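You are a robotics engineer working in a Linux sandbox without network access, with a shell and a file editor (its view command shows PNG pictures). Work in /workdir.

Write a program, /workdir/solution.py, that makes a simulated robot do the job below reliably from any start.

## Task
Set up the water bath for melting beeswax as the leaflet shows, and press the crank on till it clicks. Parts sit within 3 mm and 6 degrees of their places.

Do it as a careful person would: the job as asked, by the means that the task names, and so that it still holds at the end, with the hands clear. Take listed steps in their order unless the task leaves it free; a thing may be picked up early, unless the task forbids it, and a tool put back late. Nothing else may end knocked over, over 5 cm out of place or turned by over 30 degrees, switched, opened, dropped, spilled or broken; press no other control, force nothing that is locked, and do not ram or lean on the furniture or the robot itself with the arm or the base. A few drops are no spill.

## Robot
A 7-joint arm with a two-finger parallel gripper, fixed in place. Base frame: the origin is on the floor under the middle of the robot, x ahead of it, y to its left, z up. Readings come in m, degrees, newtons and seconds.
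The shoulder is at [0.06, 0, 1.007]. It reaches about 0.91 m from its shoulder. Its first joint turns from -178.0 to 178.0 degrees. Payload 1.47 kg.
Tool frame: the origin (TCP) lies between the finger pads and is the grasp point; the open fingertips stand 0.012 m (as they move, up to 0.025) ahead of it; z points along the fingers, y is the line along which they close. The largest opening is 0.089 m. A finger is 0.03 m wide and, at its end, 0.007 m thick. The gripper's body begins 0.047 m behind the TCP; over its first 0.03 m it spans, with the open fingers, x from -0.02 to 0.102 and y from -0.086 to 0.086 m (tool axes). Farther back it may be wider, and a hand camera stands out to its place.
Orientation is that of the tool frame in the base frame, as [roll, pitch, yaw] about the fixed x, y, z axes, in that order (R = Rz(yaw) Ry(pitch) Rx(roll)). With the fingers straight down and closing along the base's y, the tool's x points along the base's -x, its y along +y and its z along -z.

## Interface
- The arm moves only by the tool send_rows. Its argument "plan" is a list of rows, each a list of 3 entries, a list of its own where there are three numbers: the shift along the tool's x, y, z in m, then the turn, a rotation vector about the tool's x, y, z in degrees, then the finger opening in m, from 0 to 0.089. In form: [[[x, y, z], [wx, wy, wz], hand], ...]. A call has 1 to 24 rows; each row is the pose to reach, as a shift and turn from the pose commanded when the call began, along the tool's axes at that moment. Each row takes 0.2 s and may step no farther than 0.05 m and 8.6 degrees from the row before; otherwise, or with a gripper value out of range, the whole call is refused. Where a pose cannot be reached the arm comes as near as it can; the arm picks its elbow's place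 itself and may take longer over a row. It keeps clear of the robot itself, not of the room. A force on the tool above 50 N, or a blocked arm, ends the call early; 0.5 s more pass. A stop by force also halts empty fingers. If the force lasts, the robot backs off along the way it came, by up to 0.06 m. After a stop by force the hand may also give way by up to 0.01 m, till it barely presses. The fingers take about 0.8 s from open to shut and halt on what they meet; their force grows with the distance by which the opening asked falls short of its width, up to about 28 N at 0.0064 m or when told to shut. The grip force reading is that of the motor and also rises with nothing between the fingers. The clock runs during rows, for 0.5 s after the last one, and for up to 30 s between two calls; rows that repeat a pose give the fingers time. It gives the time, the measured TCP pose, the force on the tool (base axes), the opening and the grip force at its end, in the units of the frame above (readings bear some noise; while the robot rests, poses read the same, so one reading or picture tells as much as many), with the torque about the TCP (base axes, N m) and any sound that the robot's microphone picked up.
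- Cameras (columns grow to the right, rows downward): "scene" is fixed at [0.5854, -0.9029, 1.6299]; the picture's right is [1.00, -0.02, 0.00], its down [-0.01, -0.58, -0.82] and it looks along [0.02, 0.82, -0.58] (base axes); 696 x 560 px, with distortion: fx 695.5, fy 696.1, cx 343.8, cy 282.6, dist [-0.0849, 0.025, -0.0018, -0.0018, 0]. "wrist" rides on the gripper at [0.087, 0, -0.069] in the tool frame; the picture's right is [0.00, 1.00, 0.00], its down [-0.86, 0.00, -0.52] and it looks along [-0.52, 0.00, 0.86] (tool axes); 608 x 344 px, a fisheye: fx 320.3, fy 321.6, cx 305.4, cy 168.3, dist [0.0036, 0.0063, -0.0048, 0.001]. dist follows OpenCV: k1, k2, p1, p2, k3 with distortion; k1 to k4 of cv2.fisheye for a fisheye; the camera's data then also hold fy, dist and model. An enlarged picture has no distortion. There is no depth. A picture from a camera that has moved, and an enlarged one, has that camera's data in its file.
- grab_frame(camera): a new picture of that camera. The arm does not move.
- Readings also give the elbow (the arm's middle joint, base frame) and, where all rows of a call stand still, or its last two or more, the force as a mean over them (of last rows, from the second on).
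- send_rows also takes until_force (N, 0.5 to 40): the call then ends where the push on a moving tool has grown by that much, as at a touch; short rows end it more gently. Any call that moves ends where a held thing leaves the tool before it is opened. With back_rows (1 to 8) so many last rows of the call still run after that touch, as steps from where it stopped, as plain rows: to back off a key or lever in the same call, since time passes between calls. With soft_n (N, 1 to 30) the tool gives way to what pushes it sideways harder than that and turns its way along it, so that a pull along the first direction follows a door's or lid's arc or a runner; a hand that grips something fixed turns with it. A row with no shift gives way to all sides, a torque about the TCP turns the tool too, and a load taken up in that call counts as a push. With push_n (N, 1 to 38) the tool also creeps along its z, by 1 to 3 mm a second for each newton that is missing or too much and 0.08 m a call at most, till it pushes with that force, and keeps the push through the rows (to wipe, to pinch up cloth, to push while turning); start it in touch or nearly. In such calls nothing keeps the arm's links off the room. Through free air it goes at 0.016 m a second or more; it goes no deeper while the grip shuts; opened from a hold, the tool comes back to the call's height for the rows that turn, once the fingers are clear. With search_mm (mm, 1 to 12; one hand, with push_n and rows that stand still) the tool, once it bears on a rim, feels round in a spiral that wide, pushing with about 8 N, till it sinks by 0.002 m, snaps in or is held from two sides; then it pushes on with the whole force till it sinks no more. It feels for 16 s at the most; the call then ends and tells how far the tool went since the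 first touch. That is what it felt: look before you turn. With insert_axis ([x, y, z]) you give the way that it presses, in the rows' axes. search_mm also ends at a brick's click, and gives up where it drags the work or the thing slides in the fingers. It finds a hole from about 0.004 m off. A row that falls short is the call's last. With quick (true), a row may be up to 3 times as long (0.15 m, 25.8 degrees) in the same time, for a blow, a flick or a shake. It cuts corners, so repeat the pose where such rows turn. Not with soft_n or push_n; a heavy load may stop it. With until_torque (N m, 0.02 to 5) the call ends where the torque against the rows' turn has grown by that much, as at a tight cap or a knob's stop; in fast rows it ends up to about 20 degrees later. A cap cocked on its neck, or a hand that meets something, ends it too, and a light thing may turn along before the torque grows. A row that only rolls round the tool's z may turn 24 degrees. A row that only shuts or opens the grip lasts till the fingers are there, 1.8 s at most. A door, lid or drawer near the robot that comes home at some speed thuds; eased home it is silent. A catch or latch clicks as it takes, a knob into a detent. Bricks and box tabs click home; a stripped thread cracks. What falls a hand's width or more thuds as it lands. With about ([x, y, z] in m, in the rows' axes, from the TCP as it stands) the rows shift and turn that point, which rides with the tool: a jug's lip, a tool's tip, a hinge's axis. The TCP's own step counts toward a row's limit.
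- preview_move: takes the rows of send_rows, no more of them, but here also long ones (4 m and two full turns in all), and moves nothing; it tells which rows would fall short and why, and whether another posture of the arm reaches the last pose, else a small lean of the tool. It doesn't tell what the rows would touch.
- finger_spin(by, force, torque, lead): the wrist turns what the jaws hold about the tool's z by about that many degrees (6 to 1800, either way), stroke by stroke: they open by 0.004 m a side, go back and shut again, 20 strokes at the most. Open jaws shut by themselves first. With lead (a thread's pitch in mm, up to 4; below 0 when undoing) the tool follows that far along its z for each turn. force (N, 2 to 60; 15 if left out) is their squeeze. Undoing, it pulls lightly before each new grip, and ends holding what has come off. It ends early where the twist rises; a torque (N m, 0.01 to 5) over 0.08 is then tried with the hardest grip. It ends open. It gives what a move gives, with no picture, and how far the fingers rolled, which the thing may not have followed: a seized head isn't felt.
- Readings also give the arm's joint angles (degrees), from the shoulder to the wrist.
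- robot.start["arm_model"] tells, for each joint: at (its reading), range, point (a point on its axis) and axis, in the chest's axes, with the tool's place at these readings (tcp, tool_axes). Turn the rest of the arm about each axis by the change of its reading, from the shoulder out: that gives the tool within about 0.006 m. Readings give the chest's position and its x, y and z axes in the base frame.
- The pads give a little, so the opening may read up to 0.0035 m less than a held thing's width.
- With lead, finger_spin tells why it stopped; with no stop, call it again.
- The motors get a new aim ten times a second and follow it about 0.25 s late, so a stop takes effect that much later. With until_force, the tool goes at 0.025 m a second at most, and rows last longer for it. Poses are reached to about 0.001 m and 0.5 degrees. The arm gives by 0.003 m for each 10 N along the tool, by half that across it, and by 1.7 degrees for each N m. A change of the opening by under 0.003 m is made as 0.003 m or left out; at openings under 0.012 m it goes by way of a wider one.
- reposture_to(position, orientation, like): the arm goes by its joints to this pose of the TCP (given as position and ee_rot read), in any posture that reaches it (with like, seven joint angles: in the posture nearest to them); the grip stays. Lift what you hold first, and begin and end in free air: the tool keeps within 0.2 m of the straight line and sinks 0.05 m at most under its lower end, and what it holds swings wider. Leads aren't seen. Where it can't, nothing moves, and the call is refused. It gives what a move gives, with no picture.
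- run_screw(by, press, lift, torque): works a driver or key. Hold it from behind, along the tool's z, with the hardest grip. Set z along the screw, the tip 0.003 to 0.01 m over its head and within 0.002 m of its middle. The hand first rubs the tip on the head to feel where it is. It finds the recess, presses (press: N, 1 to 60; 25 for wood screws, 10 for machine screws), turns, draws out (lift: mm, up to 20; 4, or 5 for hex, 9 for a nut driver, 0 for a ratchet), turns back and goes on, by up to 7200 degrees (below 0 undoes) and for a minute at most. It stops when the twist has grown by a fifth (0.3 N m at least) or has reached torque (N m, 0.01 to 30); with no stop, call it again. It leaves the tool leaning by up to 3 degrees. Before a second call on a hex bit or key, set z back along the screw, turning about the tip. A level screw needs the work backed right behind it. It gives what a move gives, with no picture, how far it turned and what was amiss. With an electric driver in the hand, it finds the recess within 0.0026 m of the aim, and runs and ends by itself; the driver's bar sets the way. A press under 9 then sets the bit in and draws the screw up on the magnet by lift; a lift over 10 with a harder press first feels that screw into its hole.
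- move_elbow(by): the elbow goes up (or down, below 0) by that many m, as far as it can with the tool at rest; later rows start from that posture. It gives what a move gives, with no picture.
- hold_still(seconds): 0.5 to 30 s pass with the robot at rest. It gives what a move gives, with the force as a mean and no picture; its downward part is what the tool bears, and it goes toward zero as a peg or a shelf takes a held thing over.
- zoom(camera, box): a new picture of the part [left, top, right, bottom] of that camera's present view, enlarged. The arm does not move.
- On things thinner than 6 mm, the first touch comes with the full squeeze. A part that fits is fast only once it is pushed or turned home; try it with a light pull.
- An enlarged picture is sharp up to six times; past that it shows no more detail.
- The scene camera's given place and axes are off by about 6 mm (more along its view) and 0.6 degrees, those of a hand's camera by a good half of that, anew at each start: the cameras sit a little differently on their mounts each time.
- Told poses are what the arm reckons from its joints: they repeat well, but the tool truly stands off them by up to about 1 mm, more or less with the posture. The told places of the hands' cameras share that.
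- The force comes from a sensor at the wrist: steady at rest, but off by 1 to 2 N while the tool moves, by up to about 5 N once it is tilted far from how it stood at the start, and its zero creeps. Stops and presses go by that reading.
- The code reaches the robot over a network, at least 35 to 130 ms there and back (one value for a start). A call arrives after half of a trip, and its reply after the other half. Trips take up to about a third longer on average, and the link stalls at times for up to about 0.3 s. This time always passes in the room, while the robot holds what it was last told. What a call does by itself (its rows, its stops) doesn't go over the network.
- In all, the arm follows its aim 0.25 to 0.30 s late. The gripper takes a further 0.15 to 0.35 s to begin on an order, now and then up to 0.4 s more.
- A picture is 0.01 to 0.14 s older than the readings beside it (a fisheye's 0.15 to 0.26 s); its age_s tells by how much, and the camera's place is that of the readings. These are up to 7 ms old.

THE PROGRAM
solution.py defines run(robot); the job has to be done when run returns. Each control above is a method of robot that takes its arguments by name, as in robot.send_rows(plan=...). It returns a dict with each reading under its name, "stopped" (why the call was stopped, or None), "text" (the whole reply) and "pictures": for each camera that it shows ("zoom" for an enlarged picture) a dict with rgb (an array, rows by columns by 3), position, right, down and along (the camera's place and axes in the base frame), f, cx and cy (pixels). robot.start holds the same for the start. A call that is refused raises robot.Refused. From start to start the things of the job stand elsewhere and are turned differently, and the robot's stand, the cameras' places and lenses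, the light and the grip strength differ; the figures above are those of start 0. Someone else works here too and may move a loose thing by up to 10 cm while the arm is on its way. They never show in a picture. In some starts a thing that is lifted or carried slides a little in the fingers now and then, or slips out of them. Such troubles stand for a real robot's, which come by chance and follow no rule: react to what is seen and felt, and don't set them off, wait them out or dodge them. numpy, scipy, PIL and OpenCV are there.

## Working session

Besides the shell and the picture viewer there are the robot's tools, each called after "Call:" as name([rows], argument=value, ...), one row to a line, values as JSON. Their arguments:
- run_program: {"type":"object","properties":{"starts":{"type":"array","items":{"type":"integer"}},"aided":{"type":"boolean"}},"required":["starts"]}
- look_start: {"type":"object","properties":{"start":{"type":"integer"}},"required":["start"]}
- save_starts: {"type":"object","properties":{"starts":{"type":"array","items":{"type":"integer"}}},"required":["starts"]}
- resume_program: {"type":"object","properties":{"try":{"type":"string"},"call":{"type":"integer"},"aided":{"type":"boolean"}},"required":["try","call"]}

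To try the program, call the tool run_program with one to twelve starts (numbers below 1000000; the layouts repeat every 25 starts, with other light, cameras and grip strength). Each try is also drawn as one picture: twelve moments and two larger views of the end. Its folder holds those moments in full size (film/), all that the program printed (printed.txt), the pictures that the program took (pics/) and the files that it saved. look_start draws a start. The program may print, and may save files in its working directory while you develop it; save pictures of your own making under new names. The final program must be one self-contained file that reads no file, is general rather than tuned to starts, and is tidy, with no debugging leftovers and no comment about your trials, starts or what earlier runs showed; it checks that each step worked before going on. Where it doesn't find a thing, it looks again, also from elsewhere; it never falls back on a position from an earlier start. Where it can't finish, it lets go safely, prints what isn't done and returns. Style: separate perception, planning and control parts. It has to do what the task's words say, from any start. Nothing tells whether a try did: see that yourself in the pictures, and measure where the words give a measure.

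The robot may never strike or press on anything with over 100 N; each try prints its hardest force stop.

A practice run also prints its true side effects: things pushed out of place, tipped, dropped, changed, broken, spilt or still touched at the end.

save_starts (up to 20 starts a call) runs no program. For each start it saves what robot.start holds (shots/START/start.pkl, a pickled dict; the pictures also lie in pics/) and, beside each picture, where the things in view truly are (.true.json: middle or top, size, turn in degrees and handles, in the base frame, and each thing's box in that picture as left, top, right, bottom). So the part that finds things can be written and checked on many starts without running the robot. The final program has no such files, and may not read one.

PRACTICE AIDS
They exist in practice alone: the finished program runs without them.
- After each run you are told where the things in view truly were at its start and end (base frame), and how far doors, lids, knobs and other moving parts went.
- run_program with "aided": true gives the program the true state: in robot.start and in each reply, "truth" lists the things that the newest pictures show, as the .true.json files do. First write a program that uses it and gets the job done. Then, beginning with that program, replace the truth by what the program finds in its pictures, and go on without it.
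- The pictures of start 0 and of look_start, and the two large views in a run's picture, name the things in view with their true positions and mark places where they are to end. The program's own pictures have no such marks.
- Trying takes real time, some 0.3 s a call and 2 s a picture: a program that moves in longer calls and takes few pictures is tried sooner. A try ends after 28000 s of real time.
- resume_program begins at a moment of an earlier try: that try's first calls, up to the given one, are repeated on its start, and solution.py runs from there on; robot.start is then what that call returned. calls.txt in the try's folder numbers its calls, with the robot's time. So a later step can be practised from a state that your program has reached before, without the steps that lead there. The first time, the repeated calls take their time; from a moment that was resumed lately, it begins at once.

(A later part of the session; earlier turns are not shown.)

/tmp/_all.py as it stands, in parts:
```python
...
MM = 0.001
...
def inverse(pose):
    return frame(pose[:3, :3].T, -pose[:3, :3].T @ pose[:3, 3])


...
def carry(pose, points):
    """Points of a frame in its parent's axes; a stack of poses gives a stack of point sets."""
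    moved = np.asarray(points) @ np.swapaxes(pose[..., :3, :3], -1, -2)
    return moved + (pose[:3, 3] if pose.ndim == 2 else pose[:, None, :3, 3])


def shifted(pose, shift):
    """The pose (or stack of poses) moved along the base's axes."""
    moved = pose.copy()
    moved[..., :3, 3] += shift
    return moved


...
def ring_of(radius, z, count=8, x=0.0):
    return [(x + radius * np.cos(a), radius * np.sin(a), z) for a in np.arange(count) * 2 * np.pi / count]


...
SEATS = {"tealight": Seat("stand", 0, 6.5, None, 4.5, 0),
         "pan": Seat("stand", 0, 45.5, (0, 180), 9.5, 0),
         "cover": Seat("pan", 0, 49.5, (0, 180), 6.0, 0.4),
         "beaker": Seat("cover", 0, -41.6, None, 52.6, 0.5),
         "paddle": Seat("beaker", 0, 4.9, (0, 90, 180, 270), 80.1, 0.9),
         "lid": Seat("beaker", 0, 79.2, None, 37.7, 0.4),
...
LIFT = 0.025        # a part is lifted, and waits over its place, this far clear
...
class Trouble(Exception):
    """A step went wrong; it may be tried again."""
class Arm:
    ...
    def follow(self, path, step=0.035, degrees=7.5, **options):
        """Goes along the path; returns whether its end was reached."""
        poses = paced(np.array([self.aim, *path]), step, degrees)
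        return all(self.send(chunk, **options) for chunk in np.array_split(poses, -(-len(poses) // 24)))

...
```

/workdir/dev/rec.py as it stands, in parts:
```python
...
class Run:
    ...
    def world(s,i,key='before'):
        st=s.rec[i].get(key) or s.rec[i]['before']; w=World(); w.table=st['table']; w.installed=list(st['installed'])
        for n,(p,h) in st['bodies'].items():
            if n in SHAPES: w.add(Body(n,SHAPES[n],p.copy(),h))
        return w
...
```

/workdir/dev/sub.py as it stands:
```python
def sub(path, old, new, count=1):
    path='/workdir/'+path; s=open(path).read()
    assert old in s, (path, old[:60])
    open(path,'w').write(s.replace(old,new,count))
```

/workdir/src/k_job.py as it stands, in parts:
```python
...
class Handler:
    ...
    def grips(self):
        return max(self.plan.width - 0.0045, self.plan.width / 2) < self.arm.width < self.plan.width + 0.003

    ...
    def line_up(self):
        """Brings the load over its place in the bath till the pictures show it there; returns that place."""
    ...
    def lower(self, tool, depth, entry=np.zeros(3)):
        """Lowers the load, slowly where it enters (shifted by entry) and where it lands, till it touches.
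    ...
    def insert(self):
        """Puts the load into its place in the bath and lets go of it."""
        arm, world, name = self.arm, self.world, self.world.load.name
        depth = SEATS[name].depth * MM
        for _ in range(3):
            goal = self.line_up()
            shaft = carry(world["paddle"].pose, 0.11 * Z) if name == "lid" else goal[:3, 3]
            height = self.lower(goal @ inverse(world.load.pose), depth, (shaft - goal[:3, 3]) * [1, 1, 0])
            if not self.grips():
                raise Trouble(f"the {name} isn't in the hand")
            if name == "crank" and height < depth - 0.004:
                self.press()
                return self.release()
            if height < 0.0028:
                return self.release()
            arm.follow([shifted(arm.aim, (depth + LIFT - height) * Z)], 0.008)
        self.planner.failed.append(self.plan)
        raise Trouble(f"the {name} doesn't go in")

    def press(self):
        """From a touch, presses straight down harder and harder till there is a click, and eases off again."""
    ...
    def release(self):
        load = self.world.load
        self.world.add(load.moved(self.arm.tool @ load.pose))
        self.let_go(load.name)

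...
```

```bash
cd /workdir && cat src/j_observe.py && cat src/f_world.py
```

```text
class Pilot:
    """Takes the hand, and what it holds, through free air."""

    def __init__(self, arm, router, world):
        self.arm, self.router, self.world = arm, router, world

    @property
    def probe(self):
        load = self.world.load
        return probe_for(self.arm.width if load else self.arm.opening, load)

    @property
    def height(self):
        """How high over the table the lowest point of the hand and its load is."""
        return carry(self.arm.tool, self.probe[:, :3])[:, 2].min() - self.world.table

    def travel(self, goal):
        self.square_up()
        path = self.router.route(self.arm.tool, goal, self.probe)
        if path is None:
            self.rise(HIGH_UP)
            path = self.router.route(self.arm.tool, goal, self.probe)
        if path is None and self.height > OVER_LOOSE_THINGS:
            self.go_home(self.bearing(goal[:3, 3]))
            path = self.router.route(self.arm.tool, goal, self.probe)
        if path is None:
            raise Trouble("there is no free way for the hand")
        if not self.arm.follow(path[1:]):
            raise Trouble(f"the arm stopped on its way ({self.arm.reading['stopped'] or 'out of reach'})")
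        if self.arm.elbow_swing > 22:
            self.arm.raise_elbow()

    def square_up(self):
        """Brings the arm back to the posture that the plans assume."""
        if self.arm.elbow_swing > 22:
            self.arm.raise_elbow()
        if self.arm.elbow_swing > 60:
            self.rise(HIGH_UP)
            self.go_home(self.bearing(self.arm.tool[:3, 3]))

    def bearing(self, point):
        return heading(point - self.router.kinematics.shoulder)

    def rise(self, height):
        """Lifts the hand till all of it is that high over the table, as far as reach and room allow."""
        tool, router, probe = self.arm.tool, self.router, self.probe
        lift, best = height - self.height, []
        for pull in (0.0, 0.5, 1.0) if lift > 0.005 else ():
            inward = unit((router.kinematics.shoulder - tool[:3, 3]) * [1, 1, 0])
            path = straight_path(tool, shifted(tool, lift * (Z + pull * inward)), 0.01)
            free = router.room(path, probe) > min(router.room(tool[None], probe)[0], 0.01) - 0.001
            best = max(best, path[np.logical_and.accumulate(free & router.kinematics.solve(path)[1])], key=len)
        if len(best):
            self.arm.follow(best, 0.025)

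    def go_home(self, swing):
        """Raises the hand in front of the shoulder, with the elbow up, facing that way (degrees)."""
        kinematics = self.router.kinematics
        home = frame(about(Z, swing) @ about(Y, 180) @ about(Z, 180),
                     kinematics.shoulder * [1, 1, 0] + about(Z, swing) @ (0.42, 0, TABLE_HEIGHT + 0.36))
        self.arm.reposture(home, kinematics.solve(home[None])[0][0])


class Observer:
    """Takes the cameras to the things and keeps the world up to date."""

    # Where the wrist camera surveys the board: x and y on it, the slant of the look and the roll of the hand.
    STATIONS = [(0.26, -0.1, (0.3, 0.1), -40), (0.25, 0.07, (-0.1, 0.3), 20), (0.0, 0.06, (0.25, 0.25), 70),
                (0.0, -0.11, (-0.3, 0.0), 0), (-0.23, -0.1, (0.1, -0.1), -70), (-0.23, 0.07, (-0.25, 0.25), -10)]
    OTHER_STATIONS = [(x, y, (-across, along), -roll) for x, y, (across, along), roll in STATIONS]
    LARGE, SMALL = ["stand", "cover", "tealight", "lid"], ["pan", "paddle", "crank", "holder", "beaker", "thermometer"]

    def __init__(self, arm, eyes, pilot, world):
        self.arm, self.eyes, self.pilot, self.world = arm, eyes, pilot, world

    def survey(self):
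        """Finds the board, calibrates the cameras and finds all things on the board."""
        world, eyes = self.world, self.eyes
        world.add(self._board())
        world.level_board(TABLE_HEIGHT + BOARD_THICKNESS)
        self.pilot.go_home(self.pilot.bearing(world["board"].centre))
        views = self._tour(self.STATIONS)
        views.append(eyes.look(eyes.wrist, self.arm.tool[:3, 3], 0.06))
        world.calibrate(eyes, views)
        self._collect(self.LARGE, views)
        world.recalibrate(eyes, views)
        self._collect(self.LARGE + self.SMALL, views)
        world.recalibrate(eyes, views)
        if not world.bodies.keys() >= {*self.LARGE, *self.SMALL}:
            self._collect(self.LARGE + self.SMALL, views + self._tour(self.OTHER_STATIONS), thorough=True)
        for body in world.standing():
            world.set_down(body)

    def _board(self):
        for swing in (None, 0, 50, -50):
            if swing is not None:
                self.pilot.go_home(swing)
                self.arm.rest()
            for camera in (self.eyes.scene, self.eyes.wrist):
                board = find_board(self.eyes.look(camera))
                if board is not None:
                    return board
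        raise Trouble("the board isn't to be seen")

    def _collect(self, names, views, thorough=False):
        for name in names:
            body = None if name in self.world.bodies else self.world.find(name, views, thorough=thorough)
            if body is not None:
                self.world.add(body)

    def _tour(self, stations):
        """Wrist views from the stations, and of the scene camera's tiles those that the arm blocks least."""
        board, views, tiles = self.world["board"].pose, [], {}
        for x, y, slant, roll in stations:
            views += self._look_from(carry(board, (x, y, 0.02)), 0.19, 0.34, board[:3, :3] @ (*slant, -1), roll)
            for index, centre in enumerate(self._tile_centres()):
                blocked = self.eyes.share_blocked(centre, 0.16)
                if index not in tiles or blocked < tiles[index][0] - 0.05:
                    tiles[index] = blocked, self.eyes.look(self.eyes.scene, centre, 0.23)
        return views + [view for _, view in tiles.values() if view is not None]

    def _look_from(self, target, radius, distance, look, roll):
        """The wrist camera's view of the target about along `look`, as a list that is empty if it can't get there."""
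        self.pilot.rise(OVER_LOOSE_THINGS)
        with self.world.fenced():
            tool = self.pilot.router.viewpoint(target, distance, look, roll)
            if tool is None:
                return []
            self.arm.opening = OPEN
            self.pilot.travel(tool)
        self.arm.rest()
        return list(filter(None, [self.eyes.look(self.eyes.wrist, target, radius)]))

    def _look_from_sides(self, target, radius, azimuths):
        outward, views = unit((target - self.pilot.router.kinematics.shoulder) * [1, 1, 0]), []
        for azimuth in azimuths:
            views += self._look_from(target, radius, 0.3, 0.45 * about(Z, azimuth) @ outward - Z, -0.5 * azimuth)
            views += filter(None, [self.eyes.look(self.eyes.scene, target, max(radius, 0.11))])
        return views

    def _tile_centres(self):
        return carry(self.world["board"].pose, [(x, -0.01, 0.03) for x in (-0.24, 0.0, 0.24)])

    def tiles(self):
        return list(filter(None, [self.eyes.look(self.eyes.scene, centre, 0.23) for centre in self._tile_centres()]))

    def glance(self, centre, radius):
        """Both cameras' views of a place, from where the hand is."""
        self.arm.rest()
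        return list(filter(None, [self.eyes.look(self.eyes.wrist, centre, radius),
                                  self.eyes.look(self.eyes.scene, centre, max(radius, 0.11))]))

    def sidestep(self, tool):
        """The shift from a tool pose that lets the wrist camera see past the load to the bath; zero if none is needed."""
        bath, router = self.world[self.world.landmark], self.pilot.router
        shifts = np.array([(0, 0, 0), *ring_of(45, 20)]) * MM
        tools = frames(tool[:3, :3], tool[:3, 3] + shifts)
        shares = np.array([self.eyes.share_foreseen(bath, pose, self.world.others(bath.name)) for pose in tools])
        free = router.arm_is_clear(tools) & (router.room(tools, self.pilot.probe) > 0.01)
        gains = (shares - shares[0] - 0.1) * free * (shares[0] < 0.22)
        return shifts[gains.argmax()] * (gains.max() > 0)

    def confirm(self, name):
        """Whether a thing is where it is thought to be; brings its pose up to date."""
        body = self.world[name]
        centre = carry(body.placed(self.arm.tool), body.shape.centre)
        return self.world.track(name, self.glance(centre, body.shape.radius + 0.025))

    def check_table(self):
        """Finds again whatever has been moved."""
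        world, views = self.world, self.tiles()
        if world.seems_moved(world.landmark, views):
            self.search_bath()
        for body in world.standing([*FIXTURES, *world.installed]):
            if world.seems_moved(body.name, views):
                self.search(body.name)

    def search(self, name):
        """Looks for a thing: round its last place, from more and more sides, and then all over the board."""
        world = self.world
        old, body = world.bodies.pop(name, None), None
        self.arm.rest(1.5)
        if old is not None:
            views = self._look_from_sides(old.centre, 0.16, (-70, 70))
            body = world.find(name, views, old.centre, 0.15, thorough=True)
        for stations in (self.STATIONS, self.OTHER_STATIONS):
            body = body or world.find(name, self._tour(stations), thorough=True)
        if body is None:
            raise Trouble(f"the {name} isn't to be seen")
        world.set_down(body)
        world.add(body)

    def search_bath(self):
        """Finds the stand again, with all that is in it; a hand that is full stays where it is."""
        world, near = self.world, self.world["stand"].centre
        views = self.glance(near, 0.22) if world.load else self._look_from_sides(near, 0.22, (-70, 70))
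        if not (world.track(world.landmark, views) or world.find_bath(views)):
            raise Trouble("the stand isn't to be seen")

    def inspect_bath(self):
        """Those of the bath's outer parts that a look from two sides doesn't show at their places."""
        world = self.world
        views = self._look_from_sides(world[world.landmark].centre + 0.03 * Z, 0.12, (-70, 70))
        return [name for name in ("cover", "lid", "crank", "thermometer")
                if not (world.track(name, views) and world.is_seated(name))]
# ======================================================================
# Perception: what stands where
# ======================================================================

BOARD_THICKNESS = 0.01
FIXTURES = ["board", "leaflet"]
SEATED = (0.0028, 5.0)  # how far (m, degrees) a part may be off its place

# The directions of a thing that usually point down while it lies on the board, where that isn't its foot.
RESTS = collections.defaultdict(lambda: [-Z], crank=[(0.09, 1, 0), (0.09, -1, 0), -Z], thermometer=[X, (1, 0, -0.3)])

# Turned so, a thing shows nearly the same edges.
LOOK_ALIKES = {"cover": frame(about(Z, 180)), "beaker": frame(about(X, 180), 0.085 * Z)}

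# The least share of a thing's contours that has to lie on edges of the pictures.
LEAST_AGREEMENT = collections.defaultdict(lambda: 0.48, beaker=0.3, holder=0.4, pan=0.45, tealight=0.42)

# How a held part may be off in the tool's axes: as it was gripped, and after a slide between the pads.
GRIP_DOUBT = np.r_[0.0012, 0.0005, 0.001, np.radians([1.0, 2.0, 1.5])]
SLIDE_DOUBT = np.r_[0.005, 0.001, 0.005, np.radians([2.0, 8.0, 3.0])]


def rest_turns(name, downs, degrees):
    """Orientations of a thing that rests in one of the given ways, turned about the vertical in steps."""
    turns = []
    for down in unit(downs):
        tip = about(X, 180) if down[2] > 0.999 else turn_onto(down, -Z)
        period = SYMMETRY[name] if abs(down[2]) > 0.999 else 360
        turns += [about(Z, yaw) @ tip for yaw in np.arange(0, max(period, 1), degrees)]
    return turns


def all_downs(name, degrees):
    """Directions all round a thing, about so far apart, of which no two are alike."""
    downs = []
    for slope in np.linspace(0, 180, int(180 / degrees) + 1):
        count = max(1, round(SYMMETRY[name] * np.sin(np.radians(slope)) / degrees))
        downs += [about(Z, SYMMETRY[name] * index / count) @ about(Y, slope) @ Z for index in range(count)]
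    return downs


def align_camera(camera, bodies, views, spread):
    """Corrects a camera's mount so that its views show known bodies where they are."""
    seen = [body.moved(body.pose, body.held) for body in bodies]
    hunt(seen, views, [], spread, rounds=3)
    view = views[0]
    error = inverse(view.told) @ bodies[0].placed(view.tool) @ inverse(seen[0].placed(view.tool)) @ view.pose
    camera.error = np.r_[error[:3, 3], rotation_vector(error[:3, :3])]


def by_camera(views):
    """The wrist camera's views and the scene camera's."""
    return [[view for view in views if view.camera.name == name] for name in ("wrist", "scene")]


def alike(name, pose, like):
    """Of the poses in which a thing looks the same, the one that is turned least from another."""
    if not SYMMETRY[name]:
        return unspun(pose, like)
    return min(spun(pose, np.arange(0, 360, SYMMETRY[name])), key=lambda turned_pose: pose_gap(turned_pose, like)[1])


class World:
    """The things on the table as far as they have been found, and which of them make up the bath so far."""

    def __init__(self):
        self.bodies, self.table, self.installed = {}, TABLE_HEIGHT, ["stand"]

    def __getitem__(self, name):
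        return self.bodies[name]

    def add(self, body):
        self.bodies[body.name] = body

    def standing(self, without=()):
        return [body for body in self.bodies.values() if not body.held and body.name not in without]

    def others(self, name):
        return [body for body in self.bodies.values() if body.name != name]

    @contextlib.contextmanager
    def supposing(self, body):
        """For a while, takes the body as being there."""
        before = self.bodies.get(body.name)
        self.add(body)
        try:
            yield body
        finally:
            del self.bodies[body.name]
            if before is not None:
                self.add(before)

    def fenced(self):
        """For a while, takes as full all the room over the board that things not yet found may fill."""
        return self.supposing(Body("fence", FENCE_SHAPE, self["board"].pose))

    @property
    def load(self):
        return next((body for body in self.bodies.values() if body.held), None)

    @property
    def landmark(self):
        """The topmost large part of the bath, by which the whole of it is tracked."""
        return [name for name in ("stand", "pan", "cover") if name in self.installed][-1]

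    def update(self, body):
        """Takes over a thing's new pose; the bath goes along with its landmark."""
        if body.name == self.landmark:
            old = self[body.name].pose
            change = levelled(alike(body.name, body.pose, old)) @ inverse(levelled(old))
            for name in self.installed:
                self[name].pose = change @ self[name].pose
        self.add(body)

    def seat(self, name):
        """Where a part belongs; as the leaflet has it, whatever can turn lines up with the cover."""
        seat, parent = SEATS[name], self[SEATS[name].parent]
        lines_up_with = self["cover"] if seat.parent in ("beaker", "paddle") else parent
        origin = carry(parent.pose, np.array([seat.x, 0, seat.z]) * MM)
        return frame(levelled(lines_up_with.pose)[:3, :3], origin + self.towards_axis(origin, seat.play * MM))

    def towards_axis(self, point, most):
        """The level shift that takes a point to the stand's axis, or at most so far that way."""
        shift = (self["stand"].pose[:3, 3] - point) * [1, 1, 0]
        return unit(shift) * min(np.linalg.norm(shift), most)

    def goals(self, name):
        return spun(self.seat(name), SEATS[name].turns or range(0, 360, 15))

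    def nearest_goal(self, name, pose):
        if not SYMMETRY[name]:
            return unspun(self.seat(name), pose)
        return min(self.goals(name), key=lambda goal: pose_gap(goal, pose)[1])

    def misfit(self, name):
        """By how much (m, degrees) a part is off its place."""
        body = self[name]
        goal = body.moved(self.nearest_goal(name, body.pose))
        return float(np.linalg.norm(body.centre - goal.centre)), pose_gap(body.pose, goal.pose)[1]

    def is_seated(self, name):
        """Whether a part sits at its place; the crank may stand a little high, and turned any way."""
        if name == "crank":
            offset = (self[name].pose - self.seat(name))[:3, 3]
            return np.linalg.norm(offset[:2]) < 0.004 and abs(offset[2]) < 0.009 and tilt(self[name].pose) < 10
        distance, angle = self.misfit(name)
        return distance < SEATED[0] and angle < SEATED[1]

    def ground(self, points):
        """The points dropped onto the board or the table."""
        local = carry(inverse(self["board"].pose), points)
        on_board = (np.abs(local[:, :2]) < self["board"].shape.high[:2]).all(1)
        return np.c_[points[:, :2], self.table + BOARD_THICKNESS * on_board]

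    def stands_level(self, body):
        return not body.held and tilt(body.pose) < 5 and abs(body.pose[2, 3] - self.table - BOARD_THICKNESS) < 0.003

    def places(self, step, near=None, radius=0.0):
        """A grid of places on and round the board, or near a point."""
        if near is None:
            grid = np.stack(np.meshgrid(np.arange(-0.44, 0.44, step), np.arange(-0.22, 0.2, step), [0.0]), -1)
            return self.ground(carry(self["board"].pose, grid.reshape(-1, 3)))
        grid = np.stack(np.meshgrid(*[np.arange(-radius, radius, step)] * 2, [0.0]), -1).reshape(-1, 3)
        return self.ground(near + grid[np.linalg.norm(grid, axis=1) < radius])

    def gap(self, body):
        """The distance from a body to whatever is nearest; below zero where they overlap."""
        return clearance(body.pose[None], body.shape.probe, self.standing([body.name]), self.table)[0]

    def spread(self, body, shift):
        """The doubt about a standing body's pose, given that about its place."""
        turn = np.degrees(shift / body.shape.radius)
        if self.stands_level(body) or body.name in ("pan", "cover") and body.name in self.installed:
            return doubt(shift, 0.1, turn, 0.0004)
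        return doubt(shift, turn, lift=0.7 * shift)

    def fit(self, body, views, spread):
        """A copy of the body drawn onto the pictures' edges from within the spread, and its agreement."""
        fitted, scene = body.moved(body.pose, body.held), self.others(body.name)
        hunt([fitted], views, scene, spread)
        share = settle(fitted, views, scene, spread)
        return fitted.moved(alike(body.name, fitted.pose, body.pose), body.held), share

    def track(self, name, views):
        """Looks for a thing close to where it is thought to be; returns whether it is there.

        As the arm may hide more from the scene camera than it seems to, a good wrist view also counts by itself."""
        body = self[name]
        spreads = ([GRIP_DOUBT, SLIDE_DOUBT, 2 * SLIDE_DOUBT] if body.held
                   else [self.spread(body, 0.0012), self.spread(body, 0.005)])
        fits = [self.fit(body, views, spread) for spread in spreads]
        fitted, share = fits[np.argmax([share - 0.04 * index for index, (_, share) in enumerate(fits)])]
        if self.is_credible(fitted, share):
            self.update(fitted)
            return True
        close_ups = [view for view in by_camera(views)[0] if share_in_sight(body, view, self.others(name)) > 0.25]
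        return 0 < len(close_ups) < len(views) and self.track(name, close_ups)

    def is_credible(self, body, share):
        """Whether a fit agrees well enough with the pictures and, unless the hand holds the thing, rests on something."""
        is_loose = not body.held and body.name not in self.installed
        return share > LEAST_AGREEMENT[body.name] and not (is_loose and abs(self.gap(body)) > 0.0045)

    def seems_moved(self, name, views):
        """Whether the views show a thing's place without the thing."""
        body, scene = self[name], self.others(name)
        views = [view for view in views if share_in_sight(body, view, scene) > 0.5]
        if not views:
            return False
        return settle(body.moved(body.pose), views, scene, self.spread(body, 0.001)) < LEAST_AGREEMENT[name]

    def match_load(self, names, views):
        """Fits the held part and the named things together, so that they are right as against each other."""
        free = [(self.load, GRIP_DOUBT)] + [(self[name], self.spread(self[name], 0.0007)) for name in names]
        before = [body.pose for body, _ in free]
        adjust(free, [], views, list(self.bodies.values()), [], FINE_BLURS)
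        for (body, _), pose in zip(free, before):
            body.pose = alike(body.name, body.pose, pose)

    def guesses(self, name, places, degrees):
        """Sets of poses that a thing may be in: at rest as usual, on its way into its seat, and heaped on anything."""
        shape, middle = SHAPES[name], self["board"].centre
        yield Relief(middle, self.ground, []).lay(shape, rest_turns(name, RESTS[name], degrees), places)
        if name in SEATS and SEATS[name].parent in set(self.installed) & set(self.bodies):
            shifts = [spot for z in np.arange(0, SEATS[name].depth + 6, 4) for spot in grid_of((-4, 0, 4), (-4, 0, 4), z)]
            seats = spun(self.seat(name), np.arange(0, max(SYMMETRY[name], 1), degrees))
            yield np.concatenate([shifted(seats, shift) for shift in np.array(shifts) * MM])
        if name in SEATS:
            turns = rest_turns(name, all_downs(name, max(degrees, 12)), max(degrees, 12))
            relief = Relief(middle, self.ground, self.standing([name, *FIXTURES]))
            yield relief.lay(shape, turns, places, 0.002 + 0.08 * shape.radius)

    def find(self, name, views, near=None, radius=0.0, thorough=False):
        """Searches the views for a thing that isn't in the hand; returns its body or None.

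        Unusual poses are tried only by a thorough search, and only till one fits beyond doubt."""
        shape, surveys = SHAPES[name], [Survey(view, self.others(name)) for view in views]
        step = float(np.clip(shape.radius / 6, 0.005, 0.009))
        degrees, found = min(15.0, np.degrees(1.3 * step / shape.radius)), []
        for index, poses in enumerate(self.guesses(name, self.places(step, near, radius), degrees)):
            lean = 7.0 if shape.radius < 0.05 else 5.0 if index else 1.0
            for pose in scan(shape, poses, surveys, step, doubt(0.5 * step, lean, 0.5 * degrees, 0.003)):
                for guess in [pose, pose @ LOOK_ALIKES[name]] if name in LOOK_ALIKES else [pose]:
                    body, share = self.fit(Body(name, shape, guess), views, doubt(0.0015, 0.5 * lean, 0.15 * degrees))
                    share -= 0.06 * (min(angle_between(down, -body.pose[2, :3]) for down in RESTS[name]) > 20)
                    if self.is_credible(body, share):
                        rating = rate_poses(shape, guess[None], surveys, 0.22 * step)[0]
                        found.append((share + 0.3 * rating, share, body))
            if not thorough or any(share > LEAST_AGREEMENT[name] + 0.2 for _, share, _ in found):
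                break
        return max(found, key=lambda item: item[0])[2] if found else None

    def find_bath(self, views):
        """Searches the views for the stand near its last place and moves the bath there; returns whether it is found."""
        rest = copy.copy(self)
        rest.bodies = {name: body for name, body in self.bodies.items() if name not in self.installed}
        stand, old = rest.find("stand", views, self["stand"].centre, 0.13), self["stand"].pose
        if stand is None:
            return False
        self.set_down(stand)
        for name in self.installed:
            self[name].pose = alike("stand", stand.pose, old) @ inverse(old) @ self[name].pose
        return self.track(self.landmark, views)

    def set_down(self, body):
        """Stands a body that is all but level exactly on the board."""
        if self.stands_level(body):
            top = [[*body.centre[:2], self.table + BOARD_THICKNESS]]
            body.pose = resting(body.shape, levelled(body.pose)[:3, :3], np.array(top))[0]

    def calibrate(self, eyes, views):
        """Works out both cameras' true mounts from views of the fingers and the board."""
        board = self["board"]
        wrist, scene = by_camera(views)
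        align_camera(eyes.wrist, [hand_body(wrist[0].opening)], wrist, doubt(0.004, 0.02))
        hunt([board], wrist, [], doubt(0.012, 0.02, 1.0, 0.005), rounds=3)
        align_camera(eyes.scene, [board], scene, doubt(0.012, 0.4, 1.0, 0.008))
        self.refine(eyes, views, ["board"], [0.002, 0.0015, 0.001, 0.001])
        self.level_board(board.centre[2] + BOARD_THICKNESS / 2)
        eyes.wrist.beige, eyes.scene.beige = board_colour(board, wrist), board_colour(board, scene)

    def recalibrate(self, eyes, views):
        """Works the mounts out anew from the things found, which tell more than the flat board does."""
        (wrist, scene), things = by_camera(views), self.standing(FIXTURES)
        for body in things:
            self.add(self.fit(body, wrist, doubt(0.0015, 1.0))[0])
        self.refine(eyes, wrist, [body.name for body in things], FINE_BLURS)
        for view in scene:
            view.slip = np.zeros(6)
        align_camera(eyes.scene, self.standing(["leaflet"]), scene, doubt(0.004, 0.6))
        self.refine(eyes, views, [body.name for body in things], (0.0015,) + FINE_BLURS)
        if "stand" in self.bodies:
            self.level_board(self["stand"].pose[2, 3])

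    def refine(self, eyes, views, names, blurs):
        """Adjusts the cameras of the views and the named things together."""
        free = [(self[name], doubt(0.005, 0.1 if name == "board" else 2, 1)) for name in names]
        hand = hand_body(next(view.opening for view in views if view.camera is eyes.wrist))
        adjust(free, [hand], views, self.standing(), list({view.camera: None for view in views}), blurs)

    def level_board(self, top):
        """Lays the board flat with its top at that height; the leaflet stands behind it."""
        board = self["board"]
        self.table = top - BOARD_THICKNESS
        board.pose = levelled(frame(board.pose[:3, :3], [*board.centre[:2], self.table]))
        self.add(Body("leaflet", SHAPES["leaflet"], board.pose @ frame(origin=0.1945 * Y)))
```

```bash
cd /workdir && cat dev/logger.py; cat dev/lg dev/sm; ls; ls tries 2>/dev/null | tail -30; dev/sm 014 | cut -c1-200 | head -90
```

```text
import pickle, time, traceback
_LOG=open('log.txt','w'); _N=[0]; _REC=[]; _JOB=[None]; _TRUTH={}
_NAMES={'warmer stand':'stand','unlit tea light':'tealight','oblong water pan':'pan','red pan cover':'cover','melting beaker':'beaker','stirring paddle':'paddle','beaker lid':'lid','dial thermometer':'thermometer','stirring crank':'crank','thermometer holder':'holder'}
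def _log(*a): print(*a,file=_LOG,flush=True)
def _r(x,n=1): return np.round(np.asarray(x,float),n).tolist()
class _Spy:
    def __init__(s,robot): s._robot=robot; s.start=robot.start; s.Refused=robot.Refused
    def __getattr__(s,name):
        f=getattr(s._robot,name)
        def g(**k):
            _N[0]+=1
            r=f(**k)
            if r.get('truth'):
                t=r['truth']; t=t['things'] if isinstance(t,dict) else t
                _TRUTH.update({_NAMES.get(x['name']):x for x in t})
            if name not in('zoom','preview_move'):
                extra=[l for l in r['text'].split('\n') if l.split(':')[0] not in('t','position','ee_rot','ft_force','moment','gripper_width','gripper_force','joint angles','elbow','chest position','chest axes','mean force',"joints allow a turn about the tool's z of")]
                if name!='hold_still' or extra: _log(f"  #{_N[0]} {name[:4]} t{r['t']:.0f} n{len(k.get('plan',[]))}",{a:b for a,b in k.items() if a not in('plan','position','orientation','like')} or '',_r(np.array(r['position'])*1000),'F',_r(r['ft_force']),'w',_r(r['gripper_width']*1000),'q',[int(q) for q in r['joint angles']],'|'.join(extra).replace('the force on the tool changed by as much as was asked; the commanded pose now lies on the row\'s line, as far along as the tool got','TOUCH')[:300])
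            return r
        return g
def _state(w): return dict(bodies={n:(b.pose.copy(),b.held) for n,b in w.bodies.items()},table=w.table,installed=list(w.installed))
def _viewrec(v): return dict({k:x for k,x in v.__dict__.items() if k not in('rgb','hand','_levels','_oriented','camera')},camera=v.camera.name,error=v.camera.error.copy(),beige=v.camera.beige)
def _patch(cls,name,after=None,before=None):
    f=getattr(cls,name)
    def g(s,*a,**k):
        t0=time.process_time(); c=before(s,*a,**k) if before else None
        r=f(s,*a,**k)
        if after: after(s,r,c,time.process_time()-t0,*a,**k)
        return r
    setattr(cls,name,g)
def _look(s,r,c,dt,*a,**k):
    if r is not None: r.call=_N[0]
_patch(Eyes,'look',_look)
def _err(b,tool):
    if b.name not in _TRUTH: return ''
    return 'vs truth '+str(_r((carry(b.placed(tool),b.shape.centre)-_TRUTH[b.name]['centre'])*1000))+f" tilt {tilt(b.placed(tool)):.1f}/{_TRUTH[b.name]['tilt']}"
def _delta(old,new): return f"d{_r((new[:3,3]-old[:3,3])*1000)} r{_r(np.degrees(rotation_vector(new[:3,:3]@old[:3,:3].T)))}"
def _track(s,r,c,dt,name,views):
    _REC.append(dict(kind='track',name=name,before=c,after=_state(s),views=[_viewrec(v) for v in views],ok=r))
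    _log(f"[{len(_REC)-1}] track {name}{'(held)' if s[name].held else ''} {r}",_delta(c['bodies'][name][0],s[name].pose),'agree',[_r(agreement(s[name],[v],s.others(name)),2) for v in views],_err(s[name],views[0].tool),f'{dt:.1f}s')
_patch(World,'track',_track,lambda s,*a,**k:_state(s))
def _match(s,r,c,dt,names,views):
    _REC.append(dict(kind='match',name=s.load.name,names=list(names),before=c,after=_state(s),views=[_viewrec(v) for v in views]))
    _log(f"[{len(_REC)-1}] match",*[n+' '+_delta(c['bodies'][n][0],s[n].pose)+' '+str([_r(agreement(s[n],[v],s.others(n)),2) for v in views]) for n in [s.load.name,*names]],'slip',[_r(v.slip[:3]*1000) for v in views])
_patch(World,'match_load',_match,lambda s,*a,**k:_state(s))
def _find(s,r,c,dt,name,views,*a,**k):
    _REC.append(dict(kind='find',name=name,args=(a,k),before=c,views=[_viewrec(v) for v in views],ok=r is not None))
    if r is None or a or k.get('thorough'): _log(f"[{len(_REC)-1}] find {name}",len(views),None if r is None else (_r(r.centre*1000),_r(tilt(r.pose)),_r(agreement(r,views,s.others(name)),2)),f'{dt:.1f}s')
_patch(World,'find',_find,lambda s,*a,**k:_state(s))
def _moved(s,r,c,dt,name,views):
    if r:
        _REC.append(dict(kind='moved',name=name,before=_state(s),views=[_viewrec(v) for v in views])); _log(f"[{len(_REC)-1}] seems moved {name}")
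_patch(World,'seems_moved',_moved)
def _transfer(s,r,c,dt,name):
    r,direct=r if isinstance(name,str) else (r,'turn %.0f'%name)
    _REC.append(dict(kind='plan',name=name,before=_state(s.world),views=[],plan=r and (r.pose,tuple(r.hold),*r[2:])))
    _log(f"[{len(_REC)-1}] plan {name} direct={direct}",None if r is None else f"lean {lean_of(r.pose@r.grip):.0f}/{lean_of(r.goal@r.grip):.0f} w{r.width*1000:.0f} cost {r.cost:.1f} grip {_r(r.grip[:3,3]*1000)}",f'{dt:.1f}s')
_patch(Planner,'next_move',_transfer); _patch(Planner,'crank_turn',_transfer)
def _lower(s,r,c,dt,*a,**k): _log('lowered to',_r(r*1000))
_patch(Handler,'lower',_lower)
def _send(s,r,c,dt,poses,**k):
    if r and not k.get('quiet'): _log('      lag',_r((s.tool[:3,3]-poses[-1][:3,3])*1000),_r(pose_gap(s.tool,poses[-1])[1],2))
_patch(Arm,'send',_send)
def _rest(s,r,c,dt,*a): _log('      rest',_r((s.tool[:3,3]-c[:3,3])*1000),_r(pose_gap(s.tool,c)[1],2),'F',_r(s.reading['ft_force']))
_patch(Arm,'rest',_rest,lambda s,*a:s.aim.copy())
def _installed(s,r,c,dt,step,name):
    if name=='stand': return
    w=s.world; _log(f"== {step.__name__} {name} done at call {_N[0]}; misfit",_r(np.array(w.misfit(name))*[1000,1]))
    e=s.observer.eyes
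    _REC.append(dict(kind='done',name=name,call=_N[0],before=_state(w),views=[],cams={c.name:(c.error,c.beige) for c in(e.wrist,e.scene)}))
_patch(Job,'persist',_installed)
_patch(Observer,'inspect_bath',lambda s,r,c,dt:_log('inspect',r,{n:_r(np.array(s.world.misfit(n))*[1000,1]) for n in SEATS}))
_patch(Job,'__init__',lambda s,*a:_JOB.__setitem__(0,s))
def _trouble(s,*a): Exception.__init__(s,*a); _log('!! Trouble',*a)
Trouble.__init__=_trouble
_run=run
def run(robot):
    t0=time.time()
    try: _run(_Spy(robot))
    except Exception: _log(traceback.format_exc()); print(traceback.format_exc()[-300:])
    finally:
        if 'stand' in _TRUTH: _log('TRUE offsets',{n:_r((np.array(_TRUTH[n]['centre'])-_TRUTH['stand']['centre'])*1000,0) for n in SEATS if n in _TRUTH})
        _log('real %.0f cpu %.0f calls %d'%(time.time()-t0,time.process_time(),_N[0]))
        pickle.dump(dict(rec=_REC,start=robot.start),open('rec.pkl','wb'))
#!/bin/bash
# short log: dev/lg 012_start1 [from-regex]
grep -v '^   \|^  #' /workdir/runs/$1/log.txt | sed -n "/${2:-.}/,\$p" | sed 's/ slip \[\[.*//; s/ [0-9.]*s$//; s/, /,/g' | cut -c1-${3:-150}
#!/bin/bash
# summary of runs: dev/sm 014
for d in /workdir/runs/$1_start*; do echo "## $(basename $d) $(grep -h '^real' $d/log.txt)"; grep -h "Trouble\|seems moved\|Traceback\|Error\|direct=False\| False " $d/log.txt | cut -c1-110 | head -${2:-12}; grep -h "^inspect" $d/log.txt | sed 's/ {.*//' | grep -v '\[\]'; done
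__pycache__
build.sh
dev
pics
runs
shots
show.py
solution.py
src
start0
## 014_start11 real 1159 cpu 130 calls 371
[33] plan cover direct=False lean 15/15 w14 cost 2.7 grip [-62.4, 0.0, 41.7] 5.8s
[80] plan thermometer direct=False lean 17/24 w35 cost 3.6 grip [-18.7, 0.0, 58.5] 47.8s
## 014_start12 real 1349 cpu 163 calls 436
!! Trouble the arm stopped on its way (stopped in row 10: the held thing left the tool; the commanded pose is 
[14] seems moved thermometer
!! Trouble the tealight lies otherwise than it seemed
[49] plan cover direct=False lean 15/15 w28 cost 3.4 grip [-57.0, 5.4, 41.6] 6.8s
[96] plan thermometer direct=False lean 21/15 w4 cost 4.0 grip [-18.6, 0.0, 21.4] 59.9s
## 014_start28 real 1088 cpu 145 calls 330
[62] plan crank direct=False lean 11/9 w58 cost 7.9 grip [18.3, 19.1, 18.5] 72.2s
## 014_start31 real 1211 cpu 155 calls 346
[18] seems moved thermometer
[72] plan thermometer direct=False lean 21/15 w35 cost 4.5 grip [-19.5, 0.0, 61.0] 77.3s
## 014_start35 real 1583 cpu 103 calls 544
!! Trouble the thermometer doesn't go in
!! Trouble the thermometer doesn't go in
!! Trouble the thermometer doesn't go in
inspect ['crank']
## 014_start5 real 1199 cpu 92 calls 451
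[19] track pan False d[0.0, 0.0, 0.0] r[0.0, 0.0, 0.0] agree [0.11] vs truth [67.9, -62.4, 0.8] tilt 0.0/0 0.2
[20] track pan False d[0.0, 0.0, 0.0] r[0.0, 0.0, 0.0] agree [0.11, 0.1] vs truth [67.9, -62.4, 0.8] tilt 0.0/
!! Trouble the pan isn't where it was
[21] track pan False d[0.0, 0.0, 0.0] r[0.0, 0.0, 0.0] agree [0.11] vs truth [67.9, -62.4, 0.8] tilt 0.0/0 0.2
[22] track pan False d[0.0, 0.0, 0.0] r[0.0, 0.0, 0.0] agree [0.11, 0.1] vs truth [67.9, -62.4, 0.8] tilt 0.0/
!! Trouble the arm stopped on its way (stopped in row 7: the held thing left the tool; the commanded pose is n
[28] seems moved paddle
!! Trouble the thermometer doesn't go in
[103] seems moved thermometer
## 014_start52 real 1241 cpu 183 calls 331
[72] plan thermometer direct=False lean 31/8 w4 cost 5.1 grip [-18.9, 0.0, 29.0] 106.8s
## 014_start7 real 3062 cpu 279 calls 1155
[10] seems moved cover
[12] seems moved thermometer
!! Trouble the fingers didn't get hold of the tealight
[16] track tealight False d[0.0, 0.0, 0.0] r[0.0, 0.0, 0.0] agree [0.04] vs truth [-17.4, 86.3, 0.5] tilt 0.0/
[17] track tealight False d[0.0, 0.0, 0.0] r[0.0, 0.0, 0.0] agree [0.04, 0.04] vs truth [-17.4, 86.3, 0.5] til
[19] seems moved cover
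[21] seems moved thermometer
[31] seems moved pan
[33] seems moved cover
[43] seems moved cover
!! Trouble the cover doesn't go in
[110] seems moved holder
```

```bash
cd /workdir && grep -n "#54[0-9] \|#53[0-9] " runs/014_start7/log.txt | cut -c1-260; grep -n "lowered to" runs/014_start*/log.txt | awk '{print $1,$3}' | sed 's/runs\/014_//; s/\/log.txt:[0-9]*:lowered//' | awk '{a[$1]=a[$1]" "$2} END{for(k in a) print k, a[k]}'; ls runs | tail -8; cat runs/*/solution.py 2>/dev/null | head -0; ls runs/$(ls runs | tail -1)
```

```text
665:  #530 send t752 n7 {'until_force': 3.5} [411.5, -390.9, 788.5] F [-0.2, 0.0, -0.7] w 70.7 q [-66, 31, 5, 110, 44, 54, -133] 
667:  #531 send t754 n7 {'until_force': 3.5} [417.6, -385.9, 779.1] F [-0.4, -0.2, -0.6] w 70.7 q [-65, 32, 6, 110, 44, 53, -133] 
669:  #532 send t756 n2  [417.4, -385.8, 779.2] F [-0.5, -0.3, -0.4] w 57.9 q [-65, 32, 6, 110, 44, 53, -133] 
671:  #533 send t758 n5  [417.3, -385.9, 803.8] F [-0.6, 0.2, -0.6] w 57.9 q [-65, 29, 5, 110, 43, 55, -131] 
675:  #537 send t764 n19  [558.1, -315.4, 964.0] F [0.1, 0.3, -0.5] w 57.9 q [-22, 13, 4, 114, -69, 53, -66] 
681:  #541 send t767 n1  [561.7, -315.0, 964.3] F [0.1, 0.4, -0.5] w 57.9 q [-23, 14, 4, 111, -65, 54, -69] 
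687:  #545 send t770 n2 {'until_force': 3.5} [560.9, -314.5, 954.2] F [0.2, 0.3, -0.4] w 57.9 q [-22, 15, 4, 112, -66, 54, -67] 
689:  #546 send t772 n5 {'until_force': 3.5} [561.3, -314.6, 942.4] F [-0.2, 0.4, -0.3] w 57.9 q [-22, 16, 4, 112, -67, 53, -65] 
691:  #547 send t774 n9 {'until_force': 3.5} [561.8, -314.9, 940.7] F [0.2, 0.4, 0.7] w 57.9 q [-22, 16, 4, 112, -67, 53, -65] stopped in row 7: TOUCH
693:  #548 send t775 n5  [561.4, -314.4, 964.5] F [0.2, 0.6, -0.6] w 57.9 q [-22, 14, 4, 111, -65, 54, -68] 
695:  #549 send t776 n1  [561.8, -314.0, 964.1] F [0.3, 0.6, -0.6] w 57.9 q [-22, 14, 4, 111, -65, 54, -69] 
start52  1.0 0.1 -0.3 -0.1 0.2 0.7 0.9 -0.9 0.7
start35  2.6 6.9 1.4 -0.4 -0.4 1.1 -0.1 0.7 48.6 48.4 48.5 -3.0 49.4 49.5 49.3 -0.8 46.1 47.5 47.5 -2.2 45.4 45.6 1.1
start28  -0.3 1.1 -0.1 -0.5 0.3 0.0 -0.5 0.9 0.4
start5  0.6 0.0 -0.0 -0.4 -0.1 -0.2 1.2 44.7 46.6 47.8 0.1 0.1
start7  0.4 -1.1 4.2 6.4 5.0 0.7 1.5 0.6 -3.5 -4.5 -3.9 -3.7 -1.0 0.2 13.0 13.1 13.2 0.0 14.4 14.3 14.7 15.4 15.6 15.6 14.5 14.6 14.7 -0.8 14.1 14.7 14.4 -1.4 14.5 14.7 14.5 -1.4 16.2 16.1 16.0 -2.8 14.7 14.8 14.7 -1.8 14.9 15.3 15.1 -1.5 15.3 15.9 15.8 -1.1
start11  1.4 4.1 -0.7 -0.3 0.9 0.4 0.1 0.5 1.1 -0.6 0.9
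start12  2.9 1.5 0.4 0.2 -0.1 -0.0 0.5 0.4 2.0 -0.7 0.5
start31  0.1 0.4 0.6 0.1 0.2 0.6 0.8 0.5 0.4
014_start12
014_start28
014_start31
014_start35
014_start5
014_start52
014_start7
015_start5
calls.txt
film
film.png
printed.txt
solution.py
```

```bash
cd /workdir && cp solution.py /tmp/good_solution.py && cat > solution.py <<'E'
import numpy as np
from scipy.spatial.transform import Rotation
def run(robot):
    r=robot.start
    R=Rotation.from_euler("xyz", r["ee_rot"], degrees=True).as_matrix()
    print(r['position'], r['ft_force'], r['gripper_width'])
    r=robot.send_rows(plan=[[[0,0,0],[0,0,0],0.0]]*2, push_n=6, search_mm=6, insert_axis=(-R[2]).tolist())
    print(r['text'])
    print(r['stopped'])
    r=robot.hold_still(seconds=1)
    print(r['position'], r['ft_force'], r['gripper_width'], r['ee_rot'])
E
```

```text
(no output)
```

Call:
resume_program(try="014_start7", call=547)

```text
start 7: the program ran to its end; ended at 792 s after 2 calls; force stops 0; side effects: bath crank is still touched; picture: runs/016_start7/film.png
truly, at the start (base frame, m): warmer stand middle [0.543, -0.334, 0.778], turned 88.0 degrees; unlit tea light middle [0.36, -0.217, 0.758], turned 138.0 degrees; oblong water pan middle [0.528, -0.071, 0.778], turned -3.0 degrees; red pan cover middle [0.499, -0.585, 0.766], turned -179.0 degrees; melting beaker middle [0.346, 0.018, 0.793], turned 89.0 degrees; stirring paddle middle [0.36, -0.1, 0.806], turned 97.0 degrees; beaker lid middle [0.316, -0.307, 0.758], turned 11.0 degrees; dial thermometer middle [0.34, -0.579, 0.772], turned 175.0 degrees; stirring crank middle [0.421, -0.384, 0.76], turned -50.0 degrees; thermometer holder middle [0.356, -0.57, 0.778], turned -90.0 degrees; beige prep board middle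 [0.461, -0.31, 0.745], turned -90.0 degrees
truly, at the end (base frame, m): warmer stand middle [0.543, -0.334, 0.778], turned 88.0 degrees; oblong water pan middle [0.543, -0.335, 0.824], turned -92.0 degrees; red pan cover middle [0.543, -0.335, 0.861], turned 88.0 degrees; melting beaker middle [0.542, -0.335, 0.848], turned 37.0 degrees; stirring paddle middle [0.54, -0.337, 0.866], turned 91.0 degrees; beaker lid middle [0.54, -0.337, 0.892], turned 57.0 degrees; dial thermometer middle [0.339, -0.579, 0.772], turned 175.0 degrees; stirring crank middle [0.557, -0.336, 0.937], turned -5.0 degrees; beige prep board middle [0.461, -0.31, 0.745], turned -90.0 degrees; water bath leaflet middle [0.751, -0.31, 0.873], turned -90.0 degrees; thermometer holder middle [0.356, -0.57, 0.778], turned -90.0 degrees
[0.5619, -0.3148, 0.9405] [0.2, 0.4, 0.7] 0.0579
t: 790.8
position: [0.5562, -0.3166, 0.9413]
ee_rot: [179.1, 51.6, 91.7]
ft_force: [1.1, 1.0, 4.7]
mean force: [-0.14, 0.64, 5.43]
moment: [-0.23, 0.04, 0.02]
gripper_width: 0.0579
gripper_force: 27.7
joint angles: [-22.3, 15.5, 3.5, 113.7, -68.7, 52.4, -65.2]
elbow: [0.18, -0.046, 1.275]
joints allow a turn about the tool's z of: [240.0, -110.0]
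the tool went since the first touch: [-0.0059, -0.0017, 0.0008]
chest position: [-0.0002, 0.0001, 1.007]
chest axes: [[1.0, 0.0, 0.0001], [0.0, 1.0, -0.0001], [-0.0001, 0.0001, 1.0]]
None
[0.5562, -0.3165, 0.9413] [1.1, 1.1, 4.7] 0.0579 [179.1, 51.6, 91.7]
```

```bash
cd /workdir && grep -h "^TRUE" runs/01[34]_start*/log.txt | sed 's/\.0//g; s/, /,/g' | cut -c1-220; python3 - <<'E'
exec(open('dev/sub.py').read())
sub('src/k_job.py','''        arm, world, name = self.arm, self.world, self.world.load.name
        depth = SEATS[name].depth * MM
        for _ in range(3):
            goal = self.line_up()
            shaft = carry(world["paddle"].pose, 0.11 * Z) if name == "lid" else goal[:3, 3]
            height = self.lower(goal @ inverse(world.load.pose), depth, (shaft - goal[:3, 3]) * [1, 1, 0])
            if not self.grips():
                raise Trouble(f"the {name} isn't in the hand")
            if name == "crank" and height < depth - 0.004:
                self.press()
                return self.release()
            if height < 0.0028:
                return self.release()
            arm.follow([shifted(arm.aim, (depth + LIFT - height) * Z)], 0.008)
        self.planner.failed.append(self.plan)
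        raise Trouble(f"the {name} doesn't go in")
''','''        name = self.world.load.name
        for radius in (0, 2, 4):
            if self.feel_in(self.line_up(), np.array(ring_of(radius, 0, 3 * radius)) * MM):
                if name == "crank":
                    self.press()
                return self.release()
        self.planner.failed.append(self.plan)
        raise Trouble(f"the {name} doesn't go in")

    def feel_in(self, goal, shifts):
        """Lowers the load at a goal and, as long as it lands on a rim, shifted from there; returns whether it went in."""
        arm, load = self.arm, self.world.load
        tool, depth = goal @ inverse(load.pose), SEATS[load.name].depth * MM
        shaft = carry(self.world["paddle"].pose, 0.11 * Z) if load.name == "lid" else goal[:3, 3]
        entry, height = (shaft - goal[:3, 3]) * [1, 1, 0], None
        for shift in [np.zeros(3), *shifts]:
            if height is not None:
                arm.follow([shifted(arm.aim, 0.005 * Z), shifted(tool, shift + entry + (height + 0.005) * Z)], 0.003)
            height = self.lower(shifted(tool, shift), depth, entry)
            if not self.grips():
                raise Trouble(f"the {load.name} isn't in the hand")
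            if height < (depth - 0.004 if load.name == "crank" else 0.0028):
                return True
        arm.follow([shifted(arm.aim, (depth + LIFT - height) * Z)], 0.008)
        return False
''')
E
grep -n "def paced" -A14 src/*.py; grep -n "^LIFT\|^APPROACH\|LIFT *=\|LIFT, " src/*.py
```

```text
TRUE offsets {'tealight': [1,0,-13],'pan': [1,0,46],'cover': [1,-1,83],'beaker': [0,-2,69],'paddle': [0,-2,87],'lid': [1,-3,113],'crank': [13,-15,146],'thermometer': [41,-41,78]}
TRUE offsets {'tealight': [-1,-1,-13],'pan': [0,0,46],'cover': [0,-1,83],'beaker': [0,-1,69],'paddle': [0,-2,87],'lid': [0,-2,113],'crank': [-14,-13,146],'thermometer': [-46,-35,78]}
TRUE offsets {'tealight': [1,0,-13],'pan': [0,1,46],'cover': [-1,2,83],'beaker': [0,2,69],'paddle': [1,2,87],'lid': [1,2,113],'crank': [-17,4,146],'thermometer': [-56,10,78]}
TRUE offsets {'tealight': [0,0,-13],'pan': [0,0,46],'cover': [1,0,83],'beaker': [2,1,69],'paddle': [1,0,87],'lid': [1,1,113],'crank': [6,18,146],'thermometer': [18,54,78]}
TRUE offsets {'tealight': [1,0,-13],'pan': [0,0,46],'cover': [56,-179,-12],'beaker': [-180,307,15],'paddle': [-107,160,28],'lid': [-173,-19,-20],'crank': [-165,-124,-18],'thermometer': [-24,-277,-17]}
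TRUE offsets {'tealight': [0,0,-13],'pan': [0,0,46],'cover': [-51,-250,-12],'beaker': [-197,352,15],'paddle': [-183,234,28],'lid': [-227,27,-20],'crank': [-122,-50,-18],'thermometer': [-203,-245,-6]}
TRUE offsets {'tealight': [0,0,-13],'pan': [1,1,46],'cover': [0,1,83],'beaker': [0,1,69],'paddle': [0,0,87],'lid': [0,0,113],'crank': [-8,-17,146],'thermometer': [-23,-52,78]}
TRUE offsets {'tealight': [1,0,-13],'pan': [1,-1,46],'cover': [1,-2,83],'beaker': [0,0,69],'paddle': [1,0,87],'lid': [1,0,113],'crank': [-12,13,146],'thermometer': [-38,39,78]}
TRUE offsets {'tealight': [0,0,-13],'pan': [0,1,46],'cover': [-1,0,83],'beaker': [0,-1,69],'paddle': [0,1,87],'lid': [0,0,113],'crank': [-17,-5,146],'thermometer': [-55,-17,78]}
TRUE offsets {'tealight': [0,0,-13],'pan': [-1,0,46],'cover': [-2,-1,83],'beaker': [-1,-1,69],'paddle': [0,0,87],'lid': [-1,-1,113],'crank': [-14,-12,146],'thermometer': [-45,-37,78]}
TRUE offsets {'tealight': [0,0,-13],'pan': [0,0,46],'cover': [0,-1,83],'beaker': [0,-1,69],'paddle': [-1,-1,87],'lid': [0,0,113],'crank': [-15,-13,146],'thermometer': [-43,-39,78]}
TRUE offsets {'tealight': [1,0,-13],'pan': [0,0,46],'cover': [0,1,83],'beaker': [-1,1,69],'paddle': [1,1,87],'lid': [0,1,113],'crank': [-11,15,146],'thermometer': [-36,45,78]}
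TRUE offsets {'tealight': [0,0,-13],'pan': [-1,-2,46],'cover': [-1,-3,83],'beaker': [-2,-3,69],'paddle': [-5,-3,87],'lid': [-4,-3,113],'crank': [-19,-14,146],'thermometer': [-47,-36,78]}
TRUE offsets {'tealight': [1,0,-13],'pan': [0,0,46],'cover': [-1,-1,83],'beaker': [0,-1,69],'paddle': [0,1,87],'lid': [0,0,113],'crank': [-18,-4,146],'thermometer': [-56,-17,78]}
TRUE offsets {'tealight': [0,0,-13],'pan': [1,0,46],'cover': [1,1,83],'beaker': [0,1,69],'paddle': [1,2,87],'lid': [1,1,113],'crank': [-17,4,146],'thermometer': [-55,8,78]}
TRUE offsets {'tealight': [1,-1,-13],'pan': [0,-1,46],'cover': [1,-1,83],'beaker': [2,-2,69],'paddle': [2,-3,87],'lid': [2,-3,113],'crank': [-179,-89,-13],'thermometer': [-206,-244,-7]}
src/a_geometry.py:141:def paced(path, step, degrees):
src/a_geometry.py-142-    """Poses along the path (its start left out) that are no farther apart than given, with a gentle start and end."""
src/a_geometry.py-143-    progress = np.r_[0, np.cumsum(step_lengths(path, step, degrees) + 1e-6)]
src/a_geometry.py-144-    count = int(np.ceil(progress[-1])) + (2 if progress[-1] > 2 else 0)
src/a_geometry.py-145-    pace = np.minimum(3, np.minimum(np.arange(count), np.arange(count)[::-1]) + 1)
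src/a_geometry.py-146-    marks = np.minimum(np.cumsum(pace) / pace.sum(), 1) * progress[-1]
src/a_geometry.py-147-    turns = Slerp(progress, Rotation.from_matrix(path[:, :3, :3]))(marks).as_matrix()
src/a_geometry.py-148-    return frames(turns, np.transpose([np.interp(marks, progress, axis) for axis in path[:, :3, 3].T]))
src/a_geometry.py-149-
src/a_geometry.py-150-
src/a_geometry.py-151-def ramp(value, low, high):
src/a_geometry.py-152-    return np.clip((value - low) / (high - low), 0, 1)
src/a_geometry.py-153-
src/a_geometry.py-154-
src/a_geometry.py-155-def wrap(degrees, period=360.0):
src/h_grasp.py:5:APPROACH = 0.05     # the hand comes in and leaves along its fingers by this much
src/h_grasp.py:6:LIFT = 0.025        # a part is lifted, and waits over its place, this far clear
src/h_grasp.py:135:        costs = self._costs(shifted(tools, 0.005 * Z), LIFT, [(0.0, ())])
src/h_grasp.py:198:        heights = np.arange(LIFT, 0.13, 0.01)
src/h_grasp.py:205:        return self._costs(tools, depth + LIFT, [(opening_to_release(width), [name]), (width, [name])])
```

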